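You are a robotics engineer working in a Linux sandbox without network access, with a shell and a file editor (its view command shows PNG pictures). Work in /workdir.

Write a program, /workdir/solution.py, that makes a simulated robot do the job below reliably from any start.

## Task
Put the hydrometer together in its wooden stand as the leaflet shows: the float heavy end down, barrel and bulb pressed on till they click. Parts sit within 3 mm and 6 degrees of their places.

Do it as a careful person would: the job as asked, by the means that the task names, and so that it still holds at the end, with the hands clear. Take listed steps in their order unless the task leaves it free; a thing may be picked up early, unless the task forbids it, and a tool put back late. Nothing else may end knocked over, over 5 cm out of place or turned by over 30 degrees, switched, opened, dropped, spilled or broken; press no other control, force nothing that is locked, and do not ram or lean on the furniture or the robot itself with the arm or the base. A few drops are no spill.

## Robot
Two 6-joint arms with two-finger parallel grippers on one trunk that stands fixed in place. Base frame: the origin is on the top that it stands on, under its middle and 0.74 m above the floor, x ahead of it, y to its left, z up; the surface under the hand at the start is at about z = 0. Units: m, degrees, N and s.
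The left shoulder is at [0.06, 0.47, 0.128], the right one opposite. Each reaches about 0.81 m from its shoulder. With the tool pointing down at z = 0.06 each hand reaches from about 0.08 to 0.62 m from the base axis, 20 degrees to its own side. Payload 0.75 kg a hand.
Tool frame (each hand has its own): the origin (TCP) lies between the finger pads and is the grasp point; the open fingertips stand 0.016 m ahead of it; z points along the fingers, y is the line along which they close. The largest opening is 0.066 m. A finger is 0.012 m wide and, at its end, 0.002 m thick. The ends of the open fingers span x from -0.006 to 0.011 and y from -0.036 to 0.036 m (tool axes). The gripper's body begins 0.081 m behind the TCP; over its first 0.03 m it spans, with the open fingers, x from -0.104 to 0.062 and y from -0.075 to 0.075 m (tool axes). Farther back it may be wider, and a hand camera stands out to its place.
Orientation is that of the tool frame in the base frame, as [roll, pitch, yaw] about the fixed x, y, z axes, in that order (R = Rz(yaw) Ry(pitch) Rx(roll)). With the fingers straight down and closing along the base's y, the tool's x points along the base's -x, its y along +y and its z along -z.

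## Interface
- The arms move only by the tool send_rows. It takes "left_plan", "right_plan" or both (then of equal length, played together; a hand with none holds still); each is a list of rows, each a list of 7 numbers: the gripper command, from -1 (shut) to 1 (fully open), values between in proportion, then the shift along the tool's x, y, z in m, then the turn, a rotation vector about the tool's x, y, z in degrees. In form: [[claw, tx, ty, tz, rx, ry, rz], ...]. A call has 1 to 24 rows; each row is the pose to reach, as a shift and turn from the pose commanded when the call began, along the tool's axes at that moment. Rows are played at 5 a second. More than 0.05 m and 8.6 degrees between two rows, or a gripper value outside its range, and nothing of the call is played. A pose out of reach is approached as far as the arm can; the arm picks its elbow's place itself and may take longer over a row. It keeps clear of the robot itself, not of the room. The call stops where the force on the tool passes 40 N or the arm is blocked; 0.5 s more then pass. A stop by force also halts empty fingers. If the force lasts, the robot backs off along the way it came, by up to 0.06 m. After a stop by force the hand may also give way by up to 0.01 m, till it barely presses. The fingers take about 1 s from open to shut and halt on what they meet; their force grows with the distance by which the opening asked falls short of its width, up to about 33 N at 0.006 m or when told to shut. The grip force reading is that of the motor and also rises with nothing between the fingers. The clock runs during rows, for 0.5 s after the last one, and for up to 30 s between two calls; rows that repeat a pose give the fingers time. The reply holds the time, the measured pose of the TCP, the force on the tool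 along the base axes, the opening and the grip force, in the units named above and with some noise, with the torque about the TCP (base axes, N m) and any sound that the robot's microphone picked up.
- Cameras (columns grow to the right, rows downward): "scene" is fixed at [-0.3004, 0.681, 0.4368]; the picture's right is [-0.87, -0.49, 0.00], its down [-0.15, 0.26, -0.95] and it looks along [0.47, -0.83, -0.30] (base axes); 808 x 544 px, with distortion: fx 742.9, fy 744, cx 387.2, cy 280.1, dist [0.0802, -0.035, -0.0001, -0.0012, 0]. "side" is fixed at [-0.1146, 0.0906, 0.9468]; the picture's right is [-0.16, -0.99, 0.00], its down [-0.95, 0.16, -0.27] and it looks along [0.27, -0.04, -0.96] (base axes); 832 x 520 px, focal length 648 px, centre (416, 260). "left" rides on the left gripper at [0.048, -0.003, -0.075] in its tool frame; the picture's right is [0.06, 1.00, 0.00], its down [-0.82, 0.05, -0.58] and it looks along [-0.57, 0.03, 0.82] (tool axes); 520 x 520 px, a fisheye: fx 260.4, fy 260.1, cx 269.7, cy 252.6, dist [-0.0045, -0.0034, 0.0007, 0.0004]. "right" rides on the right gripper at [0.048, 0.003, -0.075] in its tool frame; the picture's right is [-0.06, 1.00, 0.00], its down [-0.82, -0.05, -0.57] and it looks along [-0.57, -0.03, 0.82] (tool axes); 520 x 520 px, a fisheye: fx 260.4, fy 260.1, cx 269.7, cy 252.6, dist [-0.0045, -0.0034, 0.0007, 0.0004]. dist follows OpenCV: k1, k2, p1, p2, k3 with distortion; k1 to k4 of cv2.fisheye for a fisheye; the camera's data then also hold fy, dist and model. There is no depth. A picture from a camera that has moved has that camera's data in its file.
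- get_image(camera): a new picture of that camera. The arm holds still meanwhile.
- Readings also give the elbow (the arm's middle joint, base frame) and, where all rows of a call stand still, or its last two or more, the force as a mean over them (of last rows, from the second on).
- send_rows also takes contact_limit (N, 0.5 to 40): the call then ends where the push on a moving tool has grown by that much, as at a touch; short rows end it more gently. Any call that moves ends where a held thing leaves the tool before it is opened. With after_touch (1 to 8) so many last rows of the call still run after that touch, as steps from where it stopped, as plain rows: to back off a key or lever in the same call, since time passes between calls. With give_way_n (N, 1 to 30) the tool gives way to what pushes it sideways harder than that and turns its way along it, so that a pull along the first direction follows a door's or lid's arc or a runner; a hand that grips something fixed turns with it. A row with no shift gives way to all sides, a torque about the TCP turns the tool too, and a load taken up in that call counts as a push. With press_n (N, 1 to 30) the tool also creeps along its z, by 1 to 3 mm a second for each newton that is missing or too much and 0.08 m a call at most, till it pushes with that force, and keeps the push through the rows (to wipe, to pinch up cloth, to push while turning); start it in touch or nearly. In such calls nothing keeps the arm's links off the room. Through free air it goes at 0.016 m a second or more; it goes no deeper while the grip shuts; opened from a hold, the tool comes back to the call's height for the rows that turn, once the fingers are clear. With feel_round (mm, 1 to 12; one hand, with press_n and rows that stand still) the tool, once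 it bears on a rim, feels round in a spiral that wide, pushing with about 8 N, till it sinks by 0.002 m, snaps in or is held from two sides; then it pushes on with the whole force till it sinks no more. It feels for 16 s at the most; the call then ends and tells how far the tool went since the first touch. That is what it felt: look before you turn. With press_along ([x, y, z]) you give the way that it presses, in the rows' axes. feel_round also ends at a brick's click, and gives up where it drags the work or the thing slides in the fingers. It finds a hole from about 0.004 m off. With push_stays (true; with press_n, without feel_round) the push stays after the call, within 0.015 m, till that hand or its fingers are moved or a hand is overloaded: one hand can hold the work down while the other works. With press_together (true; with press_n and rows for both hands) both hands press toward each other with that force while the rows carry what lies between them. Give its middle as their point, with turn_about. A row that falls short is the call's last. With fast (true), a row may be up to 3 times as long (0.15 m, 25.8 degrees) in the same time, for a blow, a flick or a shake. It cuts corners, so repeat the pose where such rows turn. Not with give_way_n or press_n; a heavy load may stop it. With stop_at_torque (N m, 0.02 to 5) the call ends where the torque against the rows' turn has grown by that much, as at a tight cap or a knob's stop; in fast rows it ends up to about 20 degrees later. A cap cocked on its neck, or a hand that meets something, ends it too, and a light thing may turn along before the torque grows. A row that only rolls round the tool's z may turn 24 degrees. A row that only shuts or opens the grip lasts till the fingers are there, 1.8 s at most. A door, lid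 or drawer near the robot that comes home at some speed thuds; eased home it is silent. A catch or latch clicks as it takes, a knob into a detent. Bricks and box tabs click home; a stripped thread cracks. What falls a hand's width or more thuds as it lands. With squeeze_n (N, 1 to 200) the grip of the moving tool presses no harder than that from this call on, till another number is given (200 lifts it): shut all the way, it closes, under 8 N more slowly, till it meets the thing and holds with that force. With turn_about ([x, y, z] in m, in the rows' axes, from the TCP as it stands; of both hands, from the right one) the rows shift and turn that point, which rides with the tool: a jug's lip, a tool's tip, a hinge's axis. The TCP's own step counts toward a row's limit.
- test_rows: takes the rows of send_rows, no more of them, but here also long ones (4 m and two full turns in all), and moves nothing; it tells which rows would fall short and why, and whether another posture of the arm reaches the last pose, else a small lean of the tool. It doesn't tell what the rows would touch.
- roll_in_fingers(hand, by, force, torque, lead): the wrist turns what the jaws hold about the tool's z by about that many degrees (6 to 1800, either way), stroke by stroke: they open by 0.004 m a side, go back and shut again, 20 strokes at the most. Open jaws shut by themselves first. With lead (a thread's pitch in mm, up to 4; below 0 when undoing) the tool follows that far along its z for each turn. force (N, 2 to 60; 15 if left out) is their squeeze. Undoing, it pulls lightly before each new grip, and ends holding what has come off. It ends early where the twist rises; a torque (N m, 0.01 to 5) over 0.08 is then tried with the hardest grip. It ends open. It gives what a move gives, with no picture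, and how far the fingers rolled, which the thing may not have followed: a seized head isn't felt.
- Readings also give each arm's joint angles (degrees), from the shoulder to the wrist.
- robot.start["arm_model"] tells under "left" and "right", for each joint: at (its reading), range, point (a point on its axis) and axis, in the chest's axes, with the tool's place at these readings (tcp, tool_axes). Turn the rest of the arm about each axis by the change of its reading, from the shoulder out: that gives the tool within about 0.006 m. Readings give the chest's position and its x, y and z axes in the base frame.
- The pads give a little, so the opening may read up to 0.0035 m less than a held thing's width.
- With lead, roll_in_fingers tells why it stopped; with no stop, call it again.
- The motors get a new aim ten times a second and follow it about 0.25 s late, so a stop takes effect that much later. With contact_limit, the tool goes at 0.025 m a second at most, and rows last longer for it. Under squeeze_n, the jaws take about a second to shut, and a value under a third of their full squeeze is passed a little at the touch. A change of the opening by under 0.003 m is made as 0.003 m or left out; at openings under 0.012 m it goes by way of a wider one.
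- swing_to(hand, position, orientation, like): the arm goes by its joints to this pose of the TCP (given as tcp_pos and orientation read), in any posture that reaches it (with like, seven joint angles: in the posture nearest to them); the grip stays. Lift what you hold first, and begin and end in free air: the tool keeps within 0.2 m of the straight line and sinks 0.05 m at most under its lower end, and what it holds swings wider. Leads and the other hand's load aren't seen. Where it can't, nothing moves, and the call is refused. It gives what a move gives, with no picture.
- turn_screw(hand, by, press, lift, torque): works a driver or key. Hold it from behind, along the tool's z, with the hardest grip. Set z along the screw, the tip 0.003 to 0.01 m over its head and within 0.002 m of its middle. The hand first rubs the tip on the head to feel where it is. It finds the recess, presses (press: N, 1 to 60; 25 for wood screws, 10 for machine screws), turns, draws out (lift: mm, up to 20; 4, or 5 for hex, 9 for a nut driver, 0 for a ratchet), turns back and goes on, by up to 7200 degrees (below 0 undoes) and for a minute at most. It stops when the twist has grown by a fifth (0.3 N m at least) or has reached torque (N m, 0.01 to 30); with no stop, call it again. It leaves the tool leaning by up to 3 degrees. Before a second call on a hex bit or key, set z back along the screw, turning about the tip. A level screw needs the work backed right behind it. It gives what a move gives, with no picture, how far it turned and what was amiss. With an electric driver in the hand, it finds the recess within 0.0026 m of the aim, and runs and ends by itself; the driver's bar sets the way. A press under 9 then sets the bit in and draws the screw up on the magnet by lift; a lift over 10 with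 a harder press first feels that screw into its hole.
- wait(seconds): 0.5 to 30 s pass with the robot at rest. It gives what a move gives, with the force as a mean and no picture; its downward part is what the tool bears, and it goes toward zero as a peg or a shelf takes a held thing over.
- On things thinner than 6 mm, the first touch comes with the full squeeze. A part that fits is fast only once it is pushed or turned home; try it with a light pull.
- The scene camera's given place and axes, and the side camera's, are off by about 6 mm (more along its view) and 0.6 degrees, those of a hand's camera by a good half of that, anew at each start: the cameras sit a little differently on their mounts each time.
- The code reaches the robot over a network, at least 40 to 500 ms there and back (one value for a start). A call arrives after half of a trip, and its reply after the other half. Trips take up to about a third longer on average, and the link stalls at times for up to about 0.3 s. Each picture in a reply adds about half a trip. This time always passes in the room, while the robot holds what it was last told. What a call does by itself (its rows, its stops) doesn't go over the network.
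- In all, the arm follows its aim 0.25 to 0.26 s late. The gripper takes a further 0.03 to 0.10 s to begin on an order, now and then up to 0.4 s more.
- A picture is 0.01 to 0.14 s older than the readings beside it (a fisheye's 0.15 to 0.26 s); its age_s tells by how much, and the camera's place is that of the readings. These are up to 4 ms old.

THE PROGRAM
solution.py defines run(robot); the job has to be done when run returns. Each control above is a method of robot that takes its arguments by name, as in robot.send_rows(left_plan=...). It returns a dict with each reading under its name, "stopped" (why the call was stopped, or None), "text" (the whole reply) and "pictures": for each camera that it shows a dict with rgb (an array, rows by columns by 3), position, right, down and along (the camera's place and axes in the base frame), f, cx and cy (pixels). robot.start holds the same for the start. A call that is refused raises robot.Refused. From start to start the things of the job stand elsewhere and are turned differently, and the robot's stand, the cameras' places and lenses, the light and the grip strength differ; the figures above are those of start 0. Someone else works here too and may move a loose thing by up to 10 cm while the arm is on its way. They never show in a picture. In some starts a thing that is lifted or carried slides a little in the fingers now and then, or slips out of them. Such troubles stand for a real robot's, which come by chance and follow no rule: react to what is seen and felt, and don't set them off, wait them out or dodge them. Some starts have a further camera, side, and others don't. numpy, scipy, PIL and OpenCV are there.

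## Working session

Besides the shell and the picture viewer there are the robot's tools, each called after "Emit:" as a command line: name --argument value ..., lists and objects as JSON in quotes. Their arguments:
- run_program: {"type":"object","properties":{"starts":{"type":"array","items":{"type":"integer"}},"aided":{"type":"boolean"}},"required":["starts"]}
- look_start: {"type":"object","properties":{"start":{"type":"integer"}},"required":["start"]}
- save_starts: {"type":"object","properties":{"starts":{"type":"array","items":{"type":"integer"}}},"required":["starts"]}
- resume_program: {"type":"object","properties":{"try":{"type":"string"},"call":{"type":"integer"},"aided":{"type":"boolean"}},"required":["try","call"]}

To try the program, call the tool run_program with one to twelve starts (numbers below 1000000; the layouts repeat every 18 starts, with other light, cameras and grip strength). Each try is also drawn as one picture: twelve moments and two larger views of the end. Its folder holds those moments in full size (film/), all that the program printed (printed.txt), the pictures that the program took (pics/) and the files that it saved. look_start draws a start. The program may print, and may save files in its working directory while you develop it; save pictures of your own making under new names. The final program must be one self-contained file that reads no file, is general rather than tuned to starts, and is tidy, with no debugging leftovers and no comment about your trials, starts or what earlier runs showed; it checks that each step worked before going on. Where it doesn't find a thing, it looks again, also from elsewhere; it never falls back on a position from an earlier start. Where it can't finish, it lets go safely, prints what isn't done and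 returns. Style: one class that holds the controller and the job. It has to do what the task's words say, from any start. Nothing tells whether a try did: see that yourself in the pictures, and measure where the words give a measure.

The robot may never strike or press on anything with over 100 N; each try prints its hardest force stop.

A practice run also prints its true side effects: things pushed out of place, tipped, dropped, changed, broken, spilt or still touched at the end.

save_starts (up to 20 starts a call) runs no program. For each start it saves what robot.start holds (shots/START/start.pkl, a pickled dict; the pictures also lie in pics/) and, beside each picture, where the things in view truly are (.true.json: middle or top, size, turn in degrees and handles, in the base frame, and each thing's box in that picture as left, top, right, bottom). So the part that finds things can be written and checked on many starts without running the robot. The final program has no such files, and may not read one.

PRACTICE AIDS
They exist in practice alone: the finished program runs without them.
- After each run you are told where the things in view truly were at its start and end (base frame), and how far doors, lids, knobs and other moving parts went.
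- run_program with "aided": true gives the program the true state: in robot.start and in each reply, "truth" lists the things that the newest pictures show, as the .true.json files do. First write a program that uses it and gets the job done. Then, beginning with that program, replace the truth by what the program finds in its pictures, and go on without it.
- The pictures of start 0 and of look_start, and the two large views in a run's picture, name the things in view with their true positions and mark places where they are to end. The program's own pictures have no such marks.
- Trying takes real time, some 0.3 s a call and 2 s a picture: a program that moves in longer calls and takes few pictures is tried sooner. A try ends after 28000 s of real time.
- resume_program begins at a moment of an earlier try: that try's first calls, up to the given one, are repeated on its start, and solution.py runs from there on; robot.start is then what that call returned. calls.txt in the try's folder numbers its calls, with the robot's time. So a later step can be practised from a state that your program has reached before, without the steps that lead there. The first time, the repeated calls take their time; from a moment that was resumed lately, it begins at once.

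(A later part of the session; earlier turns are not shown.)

```bash
cd /workdir && cat src/a_geometry.py src/b_shapes.py
```

```text
"""Assembles the hydrometer in its stand: nozzle, barrel, collar, float, bulb.

The hand cameras are the only source of places. Outlines of simple models are fitted to each picture, and one
Kalman filter holds the poses of all things together with the errors of the arms and of the camera mounts.
Lengths are in metres and angles in radians, except in the shape tables, which are in millimetres.
"""
from types import SimpleNamespace as Record

import cv2
import numpy as np
from scipy.spatial.transform import Rotation

MM, DEG = 1e-3, np.pi / 180
X, Y, Z = 0, 1, 2


# ---------------------------------------------------------------- rigid frames (all take stacks of frames)

def frame(rotation, place=(0, 0, 0)):
    rotation, place = np.asarray(rotation), np.asarray(place)
    result = np.zeros(np.broadcast_shapes(rotation.shape[:-2], place.shape[:-1]) + (4, 4))
    result[..., :3, :3], result[..., :3, 3], result[..., 3, 3] = rotation, place, 1
    return result


def shift(x, y, z):
    return frame(np.eye(3), np.stack(np.broadcast_arrays(x, y, z), -1))


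def turn(axis, angle):
    result = np.tile(np.eye(4), np.shape(angle) + (1, 1))
    i, j = (axis + 1) % 3, (axis + 2) % 3
    result[..., i, i] = result[..., j, j] = np.cos(angle)
    result[..., j, i], result[..., i, j] = np.sin(angle), -np.sin(angle)
    return result


def twist(step):
    """The frame reached by a shift and a rotation vector."""
    step = np.array(step, float)
    rotation = Rotation.from_rotvec(step[..., 3:].reshape(-1, 3)).as_matrix()
    return frame(rotation.reshape(step.shape[:-1] + (3, 3)), step[..., :3])


def untwist(pose):
    rotation = Rotation.from_matrix(pose[..., :3, :3].reshape(-1, 3, 3)).as_rotvec()
    return np.concatenate([pose[..., :3, 3], rotation.reshape(pose.shape[:-2] + (3,))], -1)


def inverse(pose):
    back = pose[..., :3, :3].swapaxes(-1, -2)
    return frame(back, -(back @ pose[..., :3, 3:])[..., 0])


def apply(pose, points):
    return points @ pose[..., :3, :3].swapaxes(-1, -2) + pose[..., None, :3, 3]


def length(vectors):
    return np.sqrt((vectors * vectors).sum(-1))


def unit(vectors):
    return vectors / (length(vectors)[..., None] + 1e-12)


def spread(*sizes):
    """Six sizes of a small motion, from three in millimetres and three in degrees."""
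    return np.array(sizes) * [MM, MM, MM, DEG, DEG, DEG]


def pointing(azimuth, lean):
    """Tool axes with the fingers leaning from straight down toward an azimuth, the camera on the low side."""
    return turn(Z, azimuth) @ turn(Y, np.pi - lean)


# ---------------------------------------------------------------- the arms

SIDE = {'left': 1, 'right': -1}
UPPER_ARM, ELBOW_OFFSET, FOREARM, HAND = .3, .05955, .3, .1998
OPENING = .066
STIFFNESS = np.array([130, 220, 260, 55, 150, 30])
FRICTION = np.array([.15, .6, .4, .25, .25, .15]) * DEG
OFFSET, PLAY, BASE, LINKS, MOUNT = slice(0, 6), slice(6, 12), slice(12, 18), slice(18, 21), slice(21, 27)
ARM_DOUBT = np.r_[np.array([1, 1, 1, 2, 2.5, 3.5]) * DEG, np.array([.08, .08, .1, .15, .15, .15]) * DEG,
                  spread(5, 4, 4, .4, .4, 0), np.ones(3) * MM, spread(3.5, 3.5, 3.5, .25, .25, .25)]
NO_ERROR = np.zeros(len(ARM_DOUBT))


def joint_frames(hand, angles, error=NO_ERROR):
    """Frames of the waist, shoulder, elbow, forearm roll, wrist pitch and tool."""
    q = np.moveaxis(angles + error[..., OFFSET] + error[..., PLAY], -1, 0)
    upper, fore, last = np.moveaxis(error[..., LINKS], -1, 0)
    waist = shift(.06, .47 * SIDE[hand], .128) @ twist(error[..., BASE]) @ turn(Z, q[0])
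    shoulder = waist @ turn(Y, q[1])
    elbow = shoulder @ shift(ELBOW_OFFSET, 0, UPPER_ARM + upper) @ turn(Y, q[2])
    roll = elbow @ shift(0, 0, FOREARM + fore) @ turn(Z, q[3])
    pitch = roll @ turn(Y, q[4])
    return waist, shoulder, elbow, roll, pitch, pitch @ turn(Z, q[5]) @ shift(0, 0, HAND + last)


def tool_frame(hand, angles, error=NO_ERROR):
    return joint_frames(hand, angles, error)[-1]


def jacobian(hand, angles):
    """Motion of the tool, in base axes, for a turn of each joint."""
    frames = joint_frames(hand, angles)
    axes = np.array([pose[:3, axis] for pose, axis in zip(frames, (Z, Y, Y, Z, Y, Z))])
    levers = frames[-1][:3, 3] - np.array([pose[:3, 3] for pose in frames])
    return np.c_[np.cross(axes, levers), axes].T


def ideal_angles(hand, tool):
    wrist = tool[..., :3, 3] - HAND * tool[..., :3, Z] - [.06, .47 * SIDE[hand], .128]
    upper, crook = np.hypot(UPPER_ARM, ELBOW_OFFSET), np.arctan2(ELBOW_OFFSET, UPPER_ARM)
    bend = np.arccos(np.clip((length(wrist) ** 2 - upper ** 2 - FOREARM ** 2) / (2 * upper * FOREARM), -1, 1))
    waist = np.arctan2(wrist[..., Y], wrist[..., X])
    shoulder = (np.arctan2(length(wrist[..., :2]), wrist[..., Z]) - crook
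                - np.arctan2(FOREARM * np.sin(bend), upper + FOREARM * np.cos(bend)))
    rest = turn(Y, -shoulder - bend - crook) @ turn(Z, -waist) @ tool
    return np.stack([waist, shoulder, bend + crook, np.arctan2(rest[..., 1, 2], rest[..., 0, 2]),
                     np.arccos(np.clip(rest[..., 2, 2], -1, 1)), np.arctan2(rest[..., 2, 1], -rest[..., 2, 0])], -1)


def joint_room(hand, angles):
    """How far the joint nearest to the end of its useful range is from it."""
    q = angles * [-SIDE[hand], 1, 1, 1, 1, 1]
    low, high = np.array([[-25, -60, 22, -150, 15, -170], [75.5, 68, 165, 150, 123, 170]]) * DEG
    return np.minimum(q - low, high - q).min(-1)


def camera_mount(hand):
    side = SIDE[hand]
    return camera_frame(dict(right=[.0598 * side, .9982, 0], down=[-.8165, .049 * side, -.5752],
                             along=[-.5742, .0343 * side, .818], position=[.048, -.003 * side, -.075]))


def along(start, end, count):
    return np.linspace(start, end, count) * MM


def finger_balls(opening):
    """Balls (x, y, z, radius) on the skin of both fingers, in tool axes."""
    cuts = np.array([[-1.5, 8.5, 2, 16.5], [-4.5, 10, 5.5, 8], [-7.5, 11.5, 9, 0], [-12, 14, 14, -12],
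                     [-16, 17, 20, -25], [-22, 30, 30, -40], [-28, 38, 42, -55], [-32, 40, 44, -70]]) * MM
    return np.array([(x, side * (opening / 2 + y), z, 1.5 * MM) for low, high, thick, z in cuts
                     for x in (low, (low + high) / 2, high) for y in (0, thick) for side in (-1, 1)])


HAND_BALLS = np.concatenate([
    along((-22, -68, -94, 20), (-22, 68, -94, 20), 7), along((15, -68, -94, 20), (15, 68, -94, 20), 7),
    along((50, 0, -80, 22), (45, 0, -105, 22), 2), along((0, 0, -130, 48), (0, 0, -215, 48), 4),
    along((-55, 0, -140, 35), (-100, 0, -125, 40), 3)])
FOREARM_BALLS = np.r_[along((0, 0, 40, 45), (0, 0, 290, 38), 7), along((0, -35, -10, 45), (0, 35, -10, 45), 2)]
UPPER_ARM_BALLS = along((0, 0, 150, 35), (0, 0, 300, 40), 3)
FINGER_OUTLINE = np.array([[16.62, 19.6, -25], [7.91, 2.12, 17.27], [8.33, .17, 16.36], [-1.46, .01, 16.05],
                           [-21.12, 5.41, -39]]) * MM


# ---------------------------------------------------------------- shapes of the things

OTHER, TABLE, WOOD, WHITE, DARK, RED, YELLOW, BLUE, GLASS, GREEN, OCHRE, PLAIN = range(12)
AROUND = np.arange(36) * 10 * DEG


def circle(radius, x=0):
    return np.c_[np.cos(AROUND) * radius + x, np.sin(AROUND) * radius]


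def polygon(corners, x=0):
    corners = np.array(corners, float)
    steps = np.arange(0, 1, len(corners) / len(AROUND))[:len(AROUND) // len(corners), None]
    return np.concatenate([a + (b - a) * steps for a, b in zip(corners, np.roll(corners, -1, 0))]) + [x, 0]


def loft(*rings):
    """A closed surface through rings (outline, height, paint up to the next ring): up the outside, then inward."""
    points, paints = [], []
    for (outline, height, paint), (next_outline, next_height, _) in zip(rings, rings[1:]):
        a, b = np.c_[outline, np.full(len(AROUND), height)], np.c_[next_outline, np.full(len(AROUND), next_height)]
        count = int(length(b - a).min() // 16) + 1
        points += list(np.linspace(a, b, count + 1)[:-1])
        paints += [paint] * count
    return Record(points=np.array(points + [b]) * MM, paints=np.array(paints))


def lathe(*profile, x=0):
    return loft(*[(circle(radius, x), height, paint) for radius, height, paint in profile])


def block(width, depth, low, high, paint, x=0, hole=0):
    """Only the top has a dependable colour; the sides may be lit or in shade."""
    edge = polygon(np.array([(1, -1), (1, 1), (-1, 1), (-1, -1)]) * (width / 2, depth / 2), x)
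    rings = [(edge, low, PLAIN), (edge, high, paint), (np.roll(circle(hole, x), 4, 0), high, PLAIN)]
    return loft(*rings, *[(circle(0, x), high - .01, PLAIN)] * bool(hole))


def box(width, depth, low, high, x=0, y=0):
    return Record(pose=shift(x * MM, y * MM, (low + high) / 2 * MM), round=False,
                  half=np.array([width, depth, high - low]) / 2 * MM)


def drum(radius, low, high, x=0, y=0):
    return Record(pose=shift(x * MM, y * MM, (low + high) / 2 * MM), round=True,
                  half=np.array([radius, (high - low) / 2]) * MM)


def placed(pose, solids):
    return [Record(pose=pose @ solid.pose, round=solid.round, half=solid.half) for solid in solids]


def distance(solids, points):
    """Signed distance of points from the nearest of the solids."""
    nearest = np.full(points.shape[:-1], np.inf, np.float32)
    for solid in solids:
        back = inverse(solid.pose).astype(np.float32)
        x, y, z = np.abs(back[:3, :3] @ points.reshape(-1, 3).T.astype(np.float32) + back[:3, 3:])
        beyond = np.array([np.hypot(x, y), z] if solid.round else [x, y, z]) - solid.half[:, None].astype(np.float32)
        away = np.sqrt((np.maximum(beyond, 0) ** 2).sum(0)) + np.minimum(beyond.max(0), 0)
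        nearest = np.minimum(nearest, away.reshape(nearest.shape))
    return nearest


def squashed(shape, direction, factor):
    """A soft thing as it looks between the fingers."""
    meshes = [Record(points=mesh.points + (factor - 1) * (mesh.points @ direction)[..., None] * direction,
                     paints=mesh.paints) for mesh in shape.meshes]
    return Record(**{**vars(shape), 'meshes': meshes})


HEXAGON = polygon(circle(23.1)[::6])
LINES = [ring for z in (81, 91, 101) for ring in ((13.4, z - .6, BLUE), (13.4, z + .6, GLASS))]
BALL = [(25 * np.cos(a), 45 + 27 * np.sin(a), RED) for a in np.arange(-20, 91, 10) * DEG]
SHEET_SLOPE = 54 * DEG
SHEET = block(420, 325, -2, 0, WHITE)
SHEET_POSE = turn(X, SHEET_SLOPE) @ shift(0, .1625, 0)
ON_SHEET = apply(turn(X, SHEET_SLOPE), np.array([(x, y, 0) for x in along(-198, 198, 8) for y in along(12, 150, 3)]))
OFF_SHEET = np.r_[along((-198, -12, 0), (198, -12, 0), 8), along((225, 0, 0), (225, 60, 0), 3),
                  along((-225, 0, 0), (-225, 60, 0), 3)]
MODELS = {
    'stand': Record(paint=WOOD, meshes=[block(120, 70, 0, 8, WOOD), block(60, 60, 8, 45, WOOD, hole=5.85)],
                    solids=[box(120, 70, 0, 8), box(60, 60, 0, 45)]),
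    'short rack': Record(paint=WHITE, meshes=[block(170, 80, 0, 8, WHITE)],
                         solids=[box(170, 80, 0, 8), box(40, 40, 0, 46, 45), box(40, 40, 0, 46, -45)]),
    'long rack': Record(paint=WHITE, meshes=[block(240, 80, 0, 8, WHITE)],
                        solids=[box(240, 80, 0, 8), box(40, 40, 0, 41, 85), box(40, 40, 0, 41, -85)]),
    'leaflet': Record(paint=WHITE, solids=placed(SHEET_POSE, [box(460, 345, -40, 10)]) + [box(450, 90, 0, 170, y=165)],
                      meshes=[Record(points=apply(SHEET_POSE, SHEET.points), paints=SHEET.paints)]),
    'nozzle': Record(paint=DARK, solids=[drum(5.5, 0, 35), drum(16, 35, 47), drum(10, 47, 59)], meshes=[lathe(
        (0, 0, DARK), (2.5, 0, DARK), (5.45, 14.5, DARK), (5.45, 35, DARK), (16, 35, DARK), (16, 47, DARK),
        (10, 47, DARK), (10, 56.3, DARK), (8, 59, DARK), (0, 59, DARK))]),
    'barrel': Record(paint=BLUE, solids=[drum(13.5, 0, 135)], meshes=[lathe(
        (0, 0, GLASS), (13.3, 0, GLASS), *LINES, (13.5, 108.7, BLUE), (13.5, 113.5, GLASS), (13.3, 116, GLASS),
        (11.3, 120.5, GLASS), (11.3, 135, GLASS), (0, 135, GLASS))]),
    'collar': Record(paint=YELLOW, solids=[drum(22, 0, 14)], meshes=[loft(
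        (circle(14.2), 0, YELLOW), (HEXAGON, 0, OCHRE), (HEXAGON, 14, YELLOW), (circle(14.2), 14, OCHRE),
        (circle(14.2), 0, OCHRE))]),
    'float': Record(paint=RED, solids=[drum(7, 0, 54), drum(3, 54, 95)], meshes=[lathe(
        (0, 0, PLAIN), (7, 4, PLAIN), (7, 50, PLAIN), (2.9, 56.5, GREEN), (2.9, 69.3, PLAIN), (2.9, 82.3, RED),
        (2.9, 95, PLAIN), (0, 95, PLAIN))]),
    'bulb': Record(paint=RED, solids=[drum(15.5, 0, 25), drum(23, 25, 70)], meshes=[lathe(
        (0, 0, RED), (15.4, 0, RED), (15.5, 16, RED), (16.5, 20, RED), (19.5, 25, RED), (22.3, 31, RED), *BALL)]),
}
for number, shape in enumerate(MODELS.values()):
    shape.label = 16 * (number + 1)
FIXTURES = ('stand', 'long rack', 'short rack')
PARTS = ('nozzle', 'barrel', 'collar', 'float', 'bulb')
MAST = ([drum(50, 0, 55), drum(45, 0, 105), box(240, 300, 540, 800, -130)]
        + placed(shift(0, 0, .09) @ turn(Y, -14 * DEG), [drum(26, 0, 560)]))
ARM_FEET = [solid for y in (470, -470) for solid in (drum(112, 0, 25, 60, y), drum(62, 0, 170, 60, y),
                                                     box(130, 100, 0, 70, -75, y))]
ROOM = [box(3000, 3000, -200, 0), box(3000, 200, 0, 2000, y=700), box(3000, 200, 0, 2000, y=-700),
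        box(200, 3000, 0, 2000, x=740), box(200, 3000, 0, 2000, x=-420)]
HEADROOM = box(3000, 3000, 0, 150)
WORKPLACE = np.array([[-.08, -.46], [.46, .46]])


# ---------------------------------------------------------------- how each thing may be found lying about

def rest(tilt=0, height=0, turns=1, period=360, wobble=0, spin=0):
    """An attitude on a level surface, and the headings at which to try it."""
    pose = shift(0, 0, height * MM) @ turn(Y, tilt * DEG) @ turn(Z, spin * DEG)
    return Record(poses=turn(Z, np.arange(turns) * period / turns * DEG) @ pose, wobble=wobble)


def sign(mark, area, *rests):
    """The middle and the area (mm, square mm) of the patch of paint that gives a thing away."""
    return Record(mark=np.array([mark]) * MM, area=area * MM ** 2, rests=rests)


SIGNS = {
    'stand': sign((0, 0, 22), 9000, rest(turns=6, period=180)),
    'short rack': sign((0, 0, 12), 14000, rest(turns=6, period=180)),
    'long rack': sign((0, 0, 10), 19000, rest(turns=6, period=180)),
    'nozzle': sign((0, 0, 40), 900, rest(wobble=1), rest(69, 2.3, 10, wobble=8), rest(95, 20, 10, wobble=10)),
    'barrel': sign((0, 0, 110), 130, rest(wobble=1.5), rest(90, 13.4, 12, wobble=1.5)),
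    'collar': sign((0, 0, 7), 1000, rest(0, 0, 2, 60, 1), rest(17, 6.5, 6, wobble=7), rest(17, 6.5, 6, wobble=7, spin=30)),
    'float': sign((0, 0, 89), 40, rest(wobble=2), rest(90, 7, 12, wobble=3)),
    'bulb': sign((0, 0, 40), 2500, rest(78, 15.5, 10, wobble=3), rest(wobble=1)),
}


# ---------------------------------------------------------------- how each part is taken and where it goes

def step(host, entry, release, seat, grips, depth, lift, lean, squeeze):
    """Heights on the host at which the part's foot enters, is let go or pressed, and sits; grips as (height, width)."""
    return Record(host=host, entry=entry * MM, release=release * MM, seat=seat * MM, grips=np.array(grips) * MM,
                  pad=shift(2.5 * MM, 0, depth * MM), lift=lift * MM, lean=lean * DEG, squeeze=squeeze)


STEPS = {
    'nozzle': step('stand', 45, 13, 10, [(43, 32)], 10, 30, 25, 8),
    'barrel': step('nozzle', 59, 57, 47, [(127, 22.6), (100, 26.6)], 10, 55, 20, 200),
    'collar': step('barrel', 135, 62, 0, [(9, 40), (11, 40)], 11, 30, 30, 3),
    'float': step('barrel', 135, 60, 12, [(87, 6)], 10, 45, 25, 15),
    'bulb': step('barrel', 135, 130, 120, [(45, 50)], 8, 35, 45, 200),
}
SOFT, SNAPPING = ('nozzle', 'collar', 'bulb'), ('barrel', 'bulb')
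RACKS = {'barrel': 'short rack', 'float': 'long rack'}
SLIDE, WOBBLE = spread(5, 1.5, 5, 3, 10, 3), spread(.4, .4, .3, 1.5, 1.5, 0)
PECKS = np.array([(0, 0), (0, 0), (1, 0), (-1, 0), (0, 0), (0, .7), (0, -.7), (1.8, 0), (-1.8, 0), (0, 0)]) * MM
AWKWARD = 7
```

```bash
cd /workdir && cat src/c_vision.py
```

```text
# ---------------------------------------------------------------- pictures

TABLE_COLOUR = np.array([103., 120., 106.])
CONTRAST = np.zeros((PLAIN + 1, 3), np.float32)
CONTRAST[[WOOD, WHITE, DARK, RED]] = (1, -.5, -.2), (.5, -.4, .5), (-.2, -.4, -.2), (1, -1, 0)
CONTRAST[[YELLOW, OCHRE, BLUE, GREEN]] = (.6, .1, -.5), (.1, -.1, -.7), (-.7, -.4, .5), (-.6, .2, -.4)
UNSEEN = 255
EDGE_BIAS = .5


def camera_frame(picture):
    left, _, right = np.linalg.svd(np.array([picture['right'], picture['down'], picture['along']]).T)
    return frame(left @ right, picture['position'])


def lens_radius(picture, angle):
    square = np.minimum(angle * angle, 2)
    k = picture['dist']
    return angle * (1 + square * (k[0] + square * (k[1] + square * (k[2] + square * k[3]))))


def project(picture, points):
    radius = length(points[..., :2]) + 1e-12
    scale = lens_radius(picture, np.arctan2(radius, points[..., Z])) / radius
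    return points[..., :2] * scale[..., None] * (picture['f'], picture['fy']) + (picture['cx'], picture['cy'])


def sight_lines(picture, pixels):
    flat = (pixels - np.array([picture['cx'], picture['cy']])) / (picture['f'], picture['fy'])
    angle = radius = length(flat)[..., None] + 1e-9
    for _ in range(3):
        angle = angle + radius - lens_radius(picture, angle)
    return np.concatenate([flat / radius * np.sin(angle), np.cos(angle)], -1)


def lookup(labels, pixels):
    column, row = np.moveaxis(np.rint(pixels).astype(int), -1, 0)
    height, width = labels.shape
    inside = (column > 1) & (row > 1) & (column < width - 2) & (row < height - 2)
    return np.where(inside, labels[row * inside, column * inside], UNSEEN)


def paints_of(image):
    """The paint that each pixel shows, in an image balanced to the colour of the table."""
    smooth = cv2.GaussianBlur(image, (0, 0), .9) + 1
    red, blue = np.log(smooth[..., 0] / smooth[..., 1]), np.log(smooth[..., 2] / smooth[..., 1])
    paints = np.full(red.shape, OTHER, np.uint8)
    paints[(red + blue < -.14) & (red < -.04) & (blue > -.3)] = TABLE
    paints[(red + blue >= -.14) & (red > -.09) & (red < .12) & (blue < .1) & (smooth[..., 1] > 85)] = WHITE
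    paints[(red > .14) & (blue < -.22)] = WOOD
    paints[(red > .05) & (blue < -.4 - .7 * red)] = YELLOW
    paints[(red > .55) & (blue > -.4)] = RED
    paints[(blue > .15) & (red < -.1)] = BLUE
    paints[(red < -.4) & (blue < -.15)] = GREEN
    paints[smooth.max(-1) < 52] = DARK
    return paints


def facets(mesh, pose):
    """Corners, centres and visibility of a mesh's facets, in camera axes."""
    this = apply(pose, mesh.points)
    following = np.roll(this, -1, 1)
    centres = (this[:-1] + this[1:] + following[:-1] + following[1:]) / 4
    facing = (np.cross(following[:-1] - this[1:], following[1:] - this[:-1]) * centres).sum(-1) < 0
    return this, following, centres, facing


def drawing(picture, shape, pose):
    """Pixel corners, distances and labels of the facets that face the camera."""
    corners, depths, labels = [], [], []
    for mesh in shape.meshes:
        this, _, centres, facing = facets(mesh, pose)
        facing &= unit(centres)[..., Z] > .3
        a = np.rint(project(picture, this) * 16).astype(np.int32)
        b = np.roll(a, -1, 1)
        corners.append(np.stack([a[:-1], b[:-1], b[1:], a[1:]], 2)[facing])
        beneath = shape.paint in (WOOD, WHITE) and mesh is shape.meshes[0]
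        depths.append(length(centres)[facing] + beneath)
        labels.append(shape.label + mesh.paints[np.nonzero(facing)[0]])
    return [np.concatenate(column) for column in (corners, depths, labels)]


def render(hidden, drawings):
    corners, depths, labels = (np.concatenate(column) for column in zip(*drawings))
    canvas = np.zeros(hidden.shape, np.uint8)
    order = np.argsort(-depths)
    for quad, value in zip(corners[order], labels[order].tolist()):
        cv2.fillConvexPoly(canvas, quad, value, cv2.LINE_8, 4)
    canvas[hidden] = UNSEEN
    return canvas


def edge_points(picture, pose, starts, ends, inner, paints):
    """Points spaced along edges given in camera axes, with the outward normal of each in the picture."""
    span = length(project(picture, ends) - project(picture, starts)) / 3
    counts = np.where(span > .02, np.clip(np.ceil(span), 1, 40), 0).astype(int)
    edge = np.repeat(np.arange(len(counts)), counts)
    share = (np.arange(len(edge)) - np.repeat(np.cumsum(counts) - counts, counts) + .5) / counts[edge]
    points = starts[edge] + (ends - starts)[edge] * share[:, None]
    pixels = project(picture, points)
    normals = unit(project(picture, points + (ends - starts)[edge] * .01) - pixels)[:, ::-1] * (1, -1)
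    inward = project(picture, points + (inner[edge] - points) * .01) - pixels
    normals *= -np.sign((inward * normals).sum(1))[:, None]
    return Record(points=apply(inverse(pose), points), pixels=pixels, normals=normals, paints=paints[edge],
                  weights=np.minimum(span[edge] / counts[edge], 1))


def outline(picture, shape, pose):
    """Points on a thing's silhouette and on the borders between its paints."""
    edges = []
    for mesh in shape.meshes:
        this, following, centres, facing = facets(mesh, pose)
        paints = np.broadcast_to(mesh.paints[:, None], facing.shape)
        shown = np.pad(paints * facing, ((1, 1), (0, 0)))
        below, above = ((shown[1:-1] != beside) & (beside != BLUE) for beside in (shown[:-2], shown[2:]))
        for border, starts, ends in ((below, this[:-1], following[:-1]), (above, this[1:], following[1:]),
                                     (~np.roll(facing, 1, 1), this[:-1], this[1:]),
                                     (~np.roll(facing, -1, 1), following[:-1], following[1:])):
            border = border & facing & (paints != PLAIN)
            edges.append((starts[border], ends[border], centres[border], paints[border]))
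    return edge_points(picture, pose, *(np.concatenate(column) for column in zip(*edges)))


def subset(edges, chosen):
    return Record(**{key: value[chosen] for key, value in vars(edges).items()})


def finger_corners(opening):
    return np.array([(FINGER_OUTLINE + (0, opening / 2, 0)) * (1, side, 1) for side in (-1, 1)])


def finger_outline(picture, pose, opening):
    corners = apply(pose, finger_corners(opening))
    inner = np.repeat(corners[:, [0, 2, 4]].mean(1), 4, 0)
    return edge_points(picture, pose, corners[:, :-1].reshape(-1, 3), corners[:, 1:].reshape(-1, 3), inner,
                       np.full(8, DARK))


def finger_mask(picture, pose, opening):
    height, width = picture['rgb'].shape[:2]
    mask = np.zeros((height, width), np.uint8)
    for corners, far in zip(apply(pose, finger_corners(opening)), (-1000, 1000)):
        line = project(picture, np.linspace(corners[:-1], corners[1:], 8, axis=1).reshape(-1, 3))
        foot = line[-1] + 300 * unit(line[-1] - line[-2])
        shape = np.r_[[(far, line[0, 1] - 8), line[0] - (0, 8)], line[2:], [foot, (far, foot[1])]]
        cv2.fillPoly(mask, [np.rint(shape).astype(np.int32)], 1)
    mask[int(.86 * height):] = 1
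    return cv2.dilate(mask, np.ones((5, 5))) > 0


def find_edges(image, pixels, normals, paints, reach):
    """Offset along each normal of the nearest clear step from the given paint to anything else, and its strength."""
    steps = np.arange(-reach - 2.5, reach + 2.6, .5)
    across = normals[:, None, None, ::-1] * (1, -1) * np.array([-1, 0, 1])[:, None]
    spots = (pixels[:, None, None] + normals[:, None, None] * steps[:, None, None] + across).astype(np.float32)
    spots = spots.reshape(len(pixels), -1, 2)
    colours = cv2.remap(image, spots[..., 0], spots[..., 1], cv2.INTER_LINEAR, borderMode=cv2.BORDER_REPLICATE)
    profile = colours.reshape(len(pixels), len(steps), 3, 3).mean(2)
    change = (profile[:, :-4] + profile[:, 1:-3] - profile[:, 3:-1] - profile[:, 4:]) / 2
    slope = np.where(paints[:, None] == GLASS, np.minimum(length(change), 7 + .05 * length(change)),
                     (change * CONTRAST[paints][:, None]).sum(-1))
    before, at, after, steps = slope[:, :-2], slope[:, 1:-1], slope[:, 2:], steps[3:-3]
    peaks = (at >= before) & (at > after)
    best = np.argmax(peaks * np.minimum(at, 25 + .1 * at) * np.exp(-.5 * (steps / reach) ** 2), 1)
    before, at, after, peaks = (values[np.arange(len(best)), best] for values in (before, at, after, peaks))
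    return steps[best] + peaks * .25 * (before - after) / np.minimum(before - 2 * at + after, -1e-6), at * peaks


def pixel_slopes(picture, pose, points):
    """Pixels of a thing's points, and how they move when the thing moves along and about its own axes."""
    pixels = project(picture, apply(pose, points))
    moved = project(picture, apply(pose @ twist(np.eye(6) * 1e-6), points))
    return pixels, np.moveaxis(moved - pixels, 0, -1) * 1e6
```

```bash
cd /workdir && sed -n 1,290p src/d_class.py
```

```text
# ---------------------------------------------------------------- controller and job

class Trouble(Exception):
    """A step did not go as planned."""


class Assembler:
    def __init__(self, robot):
        self.robot = robot
        self.random = np.random.default_rng(0)
        self.slots, size = {}, 0
        for name in (*SIDE, *MODELS):
            self.slots[name] = slice(size, size + (len(ARM_DOUBT) if name in SIDE else 6))
            size = self.slots[name].stop
        self.doubt = np.diag(np.r_[ARM_DOUBT, ARM_DOUBT, np.zeros(6 * len(MODELS))] ** 2)
        self.things, self.last_seen, self.done, self.heard = {}, {}, [], ''
        self.arms = {hand: Record(angles=None, error=NO_ERROR.copy(), sag=np.zeros(6), claw=1., wide=OPENING,
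                                  table=TABLE_COLOUR) for hand in SIDE}
        self.read(robot.start)
        for hand, arm in self.arms.items():
            arm.aim = arm.angles.copy()
            arm.stated_mount = inverse(tool_frame(hand, arm.angles)) @ camera_frame(robot.start['pictures'][hand])

    # ------------------------------------------------------------ what is known

    def read(self, reply):
        self.heard += reply.get('heard', '')
        for hand, arm in self.arms.items():
            sign = -SIDE[hand]
            angles = np.radians(reply[hand + '_joint angles'])[[0, 1, 3, 4, 5, 6]] * [sign, 1, 1, sign, 1, sign]
            axes = Rotation.from_euler('xyz', reply[hand + '_orientation'], degrees=True).as_matrix()
            self.note_posture(hand, angles, frame(axes, reply[hand + '_tcp_pos']))
            arm.opening, arm.force = reply[hand + '_width'], np.array(reply[hand + '_contact_force'])

    def note_posture(self, hand, angles, tool):
        """Sharpens the coarse joint readings by the tool's pose, and lets the joints' play drift with the motion."""
        arm, nominal = self.arms[hand], tool_frame(hand, angles)
        scale = spread(.1, .1, .1, .04, .04, .04)
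        slopes = jacobian(hand, angles) / scale[:, None]
        miss = (untwist(inverse(nominal) @ tool).reshape(2, 3) @ nominal[:3, :3].T).ravel() / scale
        angles = angles + np.linalg.solve(slopes.T @ slopes + np.eye(6) / (.06 * DEG) ** 2, slopes.T @ miss)
        if arm.angles is not None:
            kept = np.exp(-np.abs(angles - arm.angles).max() / (15 * DEG))
            play = np.arange(len(self.doubt))[self.slots[hand]][PLAY]
            arm.error[PLAY] *= kept
            self.doubt[play] *= kept
            self.doubt[:, play] *= kept
            self.doubt[play, play] += (1 - kept ** 2) * ARM_DOUBT[PLAY] ** 2
        arm.angles = angles

    def pose(self, name, step=None):
        """Best guess of a tool's or thing's frame in the base frame, optionally after steps of the filter's state."""
        own = np.zeros(len(self.doubt))[self.slots[name]] if step is None else step[..., self.slots[name]]
        if name in SIDE:
            return tool_frame(name, self.arms[name].angles, self.arms[name].error + own)
        thing = self.things[name]
        return (self.pose(thing.carrier, step) if thing.carrier else np.eye(4)) @ thing.pose @ twist(own)

    def camera(self, hand, step=None):
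        error = self.arms[hand].error + (0 if step is None else step[..., self.slots[hand]])
        return self.pose(hand, step) @ camera_mount(hand) @ twist(error[..., MOUNT])

    def expected(self, hand, name):
        """Where a camera should see a thing, how that depends on the filter's state, and its covariance."""
        steps = np.r_[[np.zeros(len(self.doubt))], np.eye(len(self.doubt)) * 1e-6]
        poses = inverse(self.camera(hand, steps)) @ self.pose(name, steps)
        slopes = untwist(inverse(poses[0]) @ poses[1:]).T * 1e6
        return Record(pose=poses[0], slopes=slopes, doubt=slopes @ self.doubt @ slopes.T)

    def assume(self, name, pose, doubt, carrier=None):
        """Starts afresh with a thing at a pose, give or take some motion, both in its carrier's axes."""
        self.things[name] = Record(pose=pose, carrier=carrier, shape=MODELS[name], shapes=[MODELS[name]])
        self.doubt[self.slots[name]] = self.doubt[:, self.slots[name]] = 0
        self.loosen(name, doubt)

    def loosen(self, name, doubt):
        """Allows for motion of a thing: about the tool's origin if it is held, else about its own foot."""
        thing = self.things[name]
        root = np.kron(np.eye(2), thing.pose[:3, :3].T)
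        if thing.carrier in SIDE:
            root[:3, 3:] = root[:3, :3] @ np.cross(np.eye(3), thing.pose[:3, 3]).T
        root *= doubt
        root[5] *= name in (*FIXTURES, 'collar')
        self.doubt[self.slots[name], self.slots[name]] += root @ root.T

    def absorb(self, guess, fit):
        floor = np.eye(6) + fit.sureness @ np.diag(spread(.15, .15, .15, .1, .1, .1) ** 2)
        sureness, pull = np.linalg.solve(floor, fit.sureness), np.linalg.solve(floor, fit.pull)
        gain = self.doubt @ guess.slopes.T @ np.linalg.inv(np.eye(6) + sureness @ guess.doubt)
        step = gain @ pull
        self.doubt -= gain @ sureness @ guess.slopes @ self.doubt
        self.doubt = (self.doubt + self.doubt.T) / 2
        for hand, arm in self.arms.items():
            arm.error += step[self.slots[hand]]
        for name, thing in self.things.items():
            thing.pose = thing.pose @ twist(step[self.slots[name]])

    def held(self, hand):
        return next((name for name, thing in self.things.items() if thing.carrier == hand), None)

    # ------------------------------------------------------------ seeing

    def take_view(self, hand):
        arm = self.arms[hand]
        picture = self.robot.get_image(camera=hand)['pictures'][hand]
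        self.note_posture(hand, arm.angles, camera_frame(picture) @ inverse(arm.stated_mount))
        rgb = picture['rgb'].astype(np.float32)
        rays = sight_lines(picture, np.dstack(np.meshgrid(*map(np.arange, rgb.shape[1::-1])))[::4, ::4])
        camera = self.camera(hand)
        ground = self.hit(camera, rays, 0)
        inside = ((ground[..., :2] > WORKPLACE[0]) & (ground[..., :2] < WORKPLACE[1])).all(-1)
        colours = cv2.blur(rgb, (5, 5))[::4, ::4][inside & (rays[..., Z] > .6)]
        colours = colours[colours.min(1) > 30]
        greenness = colours[:, 1] ** 2 / (colours[:, 0] * colours[:, 2])
        if len(colours) > 200:
            arm.table = np.median(colours[greenness > .9 * np.percentile(greenness, 90)], 0)
        view = Record(hand=hand, picture=picture, image=(rgb * (TABLE_COLOUR / arm.table)).astype(np.float32))
        if not self.held(hand) and arm.opening > .03:
            self.fit_fingers(view)
        rim = cv2.resize(rays[..., Z], rgb.shape[1::-1]) < np.cos(60 * DEG)
        view.hidden = rim | finger_mask(picture, self.expected(hand, hand).pose, arm.opening)
        view.inside = cv2.resize(np.uint8(inside), rgb.shape[1::-1]) > 0
        view.paints = np.where(view.hidden, np.uint8(UNSEEN), paints_of(view.image))
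        return view

    @staticmethod
    def hit(camera, rays, height):
        """Where sight lines meet a level plane."""
        rays = rays @ camera[:3, :3].T
        return camera[:3, 3] + rays * ((height - camera[Z, 3]) / np.minimum(rays[..., Z], -1e-3))[..., None]

    def fit_fingers(self, view):
        guess, opening = self.expected(view.hand, view.hand), self.arms[view.hand].opening
        reaches = (24, 16, 10, 5, 3, 2) if guess.doubt[X, X] > (1.5 * MM) ** 2 else (3, 2)
        fit = self.fit(view, guess, guess.pose, lambda pose: finger_outline(view.picture, pose, opening), reaches)
        if fit.support > .6:
            self.absorb(guess, fit)

    def others(self, view, name):
        """Drawings of all that may hide a thing."""
        back, clear = inverse(self.camera(view.hand)), (name, 'barrel') if name == 'float' else (name,)
        return [drawing(view.picture, thing.shape, back @ self.pose(other))
                for other, thing in self.things.items() if other not in clear]

    def visible_edges(self, view, name, pose, others):
        shape = self.things[name].shape
        edges = outline(view.picture, shape, pose)
        labels = render(view.hidden, others + [drawing(view.picture, shape, pose)])
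        inside, outside = (lookup(labels, edges.pixels + edges.normals * gap) for gap in (-1.4, 2))
        edges.shown = (inside == shape.label + edges.paints) & (outside != UNSEEN) & (outside % 16 != edges.paints)
        edges.deep = lookup(labels, edges.pixels - edges.normals * 5.5) == inside
        edges.covered = (inside > 0) & (inside // 16 != shape.label // 16) | (outside == UNSEEN)
        edges.bare = lookup(labels, edges.pixels + edges.normals * 6) == 0
        return edges

    @staticmethod
    def fit(view, guess, pose, edges_at, reaches=(4, 3, 2, 1.5)):
        """Pulls an outline onto the picture's edges, held back by the guess."""
        result = Record(pose=pose, support=0, amount=0, strain=0)
        for index, reach in enumerate(reaches):
            if index % 2 == 0:
                edges = edges_at(result.pose)
            if edges.weights.sum() < 4:
                return Record(pose=pose, support=0, amount=0, strain=0)
            pixels, slopes = pixel_slopes(view.picture, result.pose, edges.points)
            offsets, strengths = find_edges(view.image, pixels, edges.normals, edges.paints, reach)
            rows = np.einsum('nk,nkj->nj', edges.normals, slopes)
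            step = untwist(inverse(guess.pose) @ result.pose)
            targets = offsets + rows @ step
            for width in (1, .5, .35):
                misses = targets - rows @ step
                weights = edges.weights * np.clip((strengths - 3) / 10, 0, 1) / (1 + (misses / width / reach) ** 2) ** 2
                levers = weights[:, None] * (rows - weights @ rows / (weights.sum() + 1 / EDGE_BIAS ** 2))
                result.sureness, result.pull = levers.T @ rows, levers.T @ targets
                force = np.linalg.solve(np.eye(6) + result.sureness @ guess.doubt, result.pull)
                step = guess.doubt @ force
            telling = edges.weights * np.where(edges.paints == GLASS, .15, 1)
            result.pose, result.strain, result.amount = guess.pose @ twist(step), step @ force, telling.sum()
            result.support = telling @ ((strengths > 5) / (1 + np.abs(targets - rows @ step) ** 3)) / result.amount
        return result

    def search(self, view, guess, edges, count=400):
        """The pose, among those that the guess allows, whose outline best parts the right paints from the rest."""
        edges = subset(edges, edges.shown & (edges.paints != GLASS))
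        if edges.weights.sum() < 4:
            return guess.pose, 0
        edges = subset(edges, self.random.choice(len(edges.weights), 60, p=edges.weights / edges.weights.sum()))
        gaps = np.where(edges.deep & (np.arange(60) % 2 == 0), 5, 1.8)[:, None] * edges.normals
        distances = length(apply(guess.pose, edges.points))[:, None]
        probes = np.concatenate([sight_lines(view.picture, edges.pixels + sign * gaps) * distances for sign in (-1, 1)])
        probes = apply(inverse(guess.pose), probes)
        paints = np.where(edges.paints == OCHRE, YELLOW, edges.paints)
        sizes, axes = np.linalg.eigh(guess.doubt)
        best = np.zeros(6)
        for scale in (1.2, .4, .15):
            draws = best + self.random.normal(size=(count, 6)) * scale * (np.arange(count) > 0)[:, None]
            poses = guess.pose @ twist(draws @ (axes * np.sqrt(np.abs(sizes))).T)
            inside, outside = np.split(lookup(view.paints, project(view.picture, apply(poses, probes))), 2, 1)
            seen = (inside != UNSEEN) & (outside != UNSEEN)
            right = (inside == paints).astype(int) - (outside == paints)
            scores = (right * seen).sum(1) / np.maximum(seen.sum(1), 45)
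            winner = np.argmax(scores - .004 * (draws ** 2).sum(1))
            best = draws[winner]
        return poses[winner], scores[winner]

    def match(self, view, name, others, guess, reaches=(4, 3, 2, 1.5)):
        """Fits a thing near a guess. None if too little of it should be in sight."""
        edges = self.visible_edges(view, name, guess.pose, others)
        if edges.weights @ edges.shown < max(8, .3 * edges.weights @ edges.covered):
            return None

        def edges_at(pose):
            found = self.visible_edges(view, name, pose, others)
            return subset(found, found.shown)

        slopes = pixel_slopes(view.picture, guess.pose, edges.points[edges.shown])[1]
        sway = np.sqrt(np.einsum('nki,ij,nkj->n', slopes, guess.doubt, slopes).mean())
        return self.fit(view, guess, self.search(view, guess, edges)[0] if sway > 1.5 else guess.pose, edges_at, reaches)

    def track(self, view, name):
        """True if the thing is seen where it is expected, False if it is missed there, None if that is hidden."""
        thing, others = self.things[name], self.others(view, name)
        for second_try in (False, True):
            guess, fits = self.expected(view.hand, name), []
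            for thing.shape in thing.shapes:
                fits.append(self.match(view, name, others, guess))
            if None in fits:
                return None
            fit, thing.shape = max(zip(fits, thing.shapes), key=lambda pair: pair[0].support)
            self.trace(view, name, fit)
            if second_try or not thing.carrier or fit.support > .6 and fit.strain < 15:
                break
            self.loosen(name, SLIDE if thing.carrier in SIDE else WOBBLE)
        if fit.support > .5 and fit.strain < 40:
            self.absorb(guess, fit)
            return True
        return False

    def patches(self, view, name):
        """Sight lines to the patches of a thing's paint that have about its size, the likeliest first."""
        sign, camera = SIGNS[name], self.camera(view.hand)
        mask = np.uint8((view.paints == MODELS[name].paint) & view.inside)
        groups = cv2.connectedComponents(cv2.dilate(mask, np.ones((5, 5))))[1]
        counts, *sums = (np.bincount(groups[rows, columns], weights, 1) for weights in (None, columns, rows))
        rays = sight_lines(view.picture, np.transpose(sums)[counts > 0] / counts[counts > 0, None])
        reaches = length(self.hit(camera, rays, sign.mark[0, Z]) - camera[:3, 3])
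        misfits = np.abs(np.log(counts[counts > 0] * (reaches / view.picture['f']) ** 2 / sign.area))
        likely = (misfits < (2.5 if name in RACKS else 1.3)) & (reaches < (.48 if name in PARTS else .58))
        return rays[likely][np.argsort(misfits[likely])[:6]]

    def suppose(self, view, name, pose, wobble):
        """Enters a thing at a trial pose. The guess is pinned to the sight line through its patch."""
        sign = SIGNS[name]
        self.assume(name, pose, spread(80, 80, 0 if name in FIXTURES else 1.5 + wobble / 5, wobble, wobble, 15))
        guess = self.expected(view.hand, name)
        slopes = pixel_slopes(view.picture, guess.pose, sign.mark)[1][0]
        leeway = view.picture['f'] * (.25 * np.sqrt(sign.area) + 2 * MM) / length(apply(guess.pose, sign.mark)[0])
        shared = guess.doubt @ slopes.T
        guess.doubt = guess.doubt - shared @ np.linalg.solve(slopes @ shared + np.eye(2) * leeway ** 2, shared.T)
        return guess

    def trial_poses(self, view, name):
        sign, camera = SIGNS[name], self.camera(view.hand)
        plates = [solid for other in FIXTURES if other in self.things and other != name
                  for solid in placed(self.pose(other), MODELS[other].solids)]
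        for ray in self.patches(view, name):
            for rest in sign.rests:
                for pose in rest.poses:
                    mark = apply(pose, sign.mark)[0]
                    low, high = (shift(*self.hit(camera, ray, floor + mark[Z]) - mark) @ pose for floor in (0, 8 * MM))
                    gap = distance(plates, np.r_[low[:2, 3], 0])
                    if gap > 0 or rest.wobble > 5:
                        yield low, rest.wobble
                    if gap < 8 * MM and rest.wobble < 5 and name in PARTS:
                        yield high, rest.wobble

    def convincing(self, view, name, fit, others):
        """Most of the thing is in sight, it has its paint, and it is not a drawing on white paper."""
        edges = self.visible_edges(view, name, fit.pose, others)
        fit.share = (edges.weights @ edges.shown) / (edges.weights @ (edges.shown | edges.covered) + 1)
        painted = subset(edges, edges.shown & (edges.paints == MODELS[name].paint))
        fit.filled = (lookup(view.paints, painted.pixels - painted.normals * 2) == painted.paints).sum() / (len(painted.paints) + 1)
        around = lookup(view.paints, edges.pixels + edges.normals * 6)[edges.shown & edges.bare]
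        fit.paper = (around == WHITE).sum() / (len(around) + 15)
        return fit.amount > 14 and fit.strain < 25 and fit.share > .7 and fit.paper < (.08 if name in FIXTURES else .3) and fit.filled > (.4 if name not in ('barrel', 'float') else -1)

    def detect(self, view, name):
```

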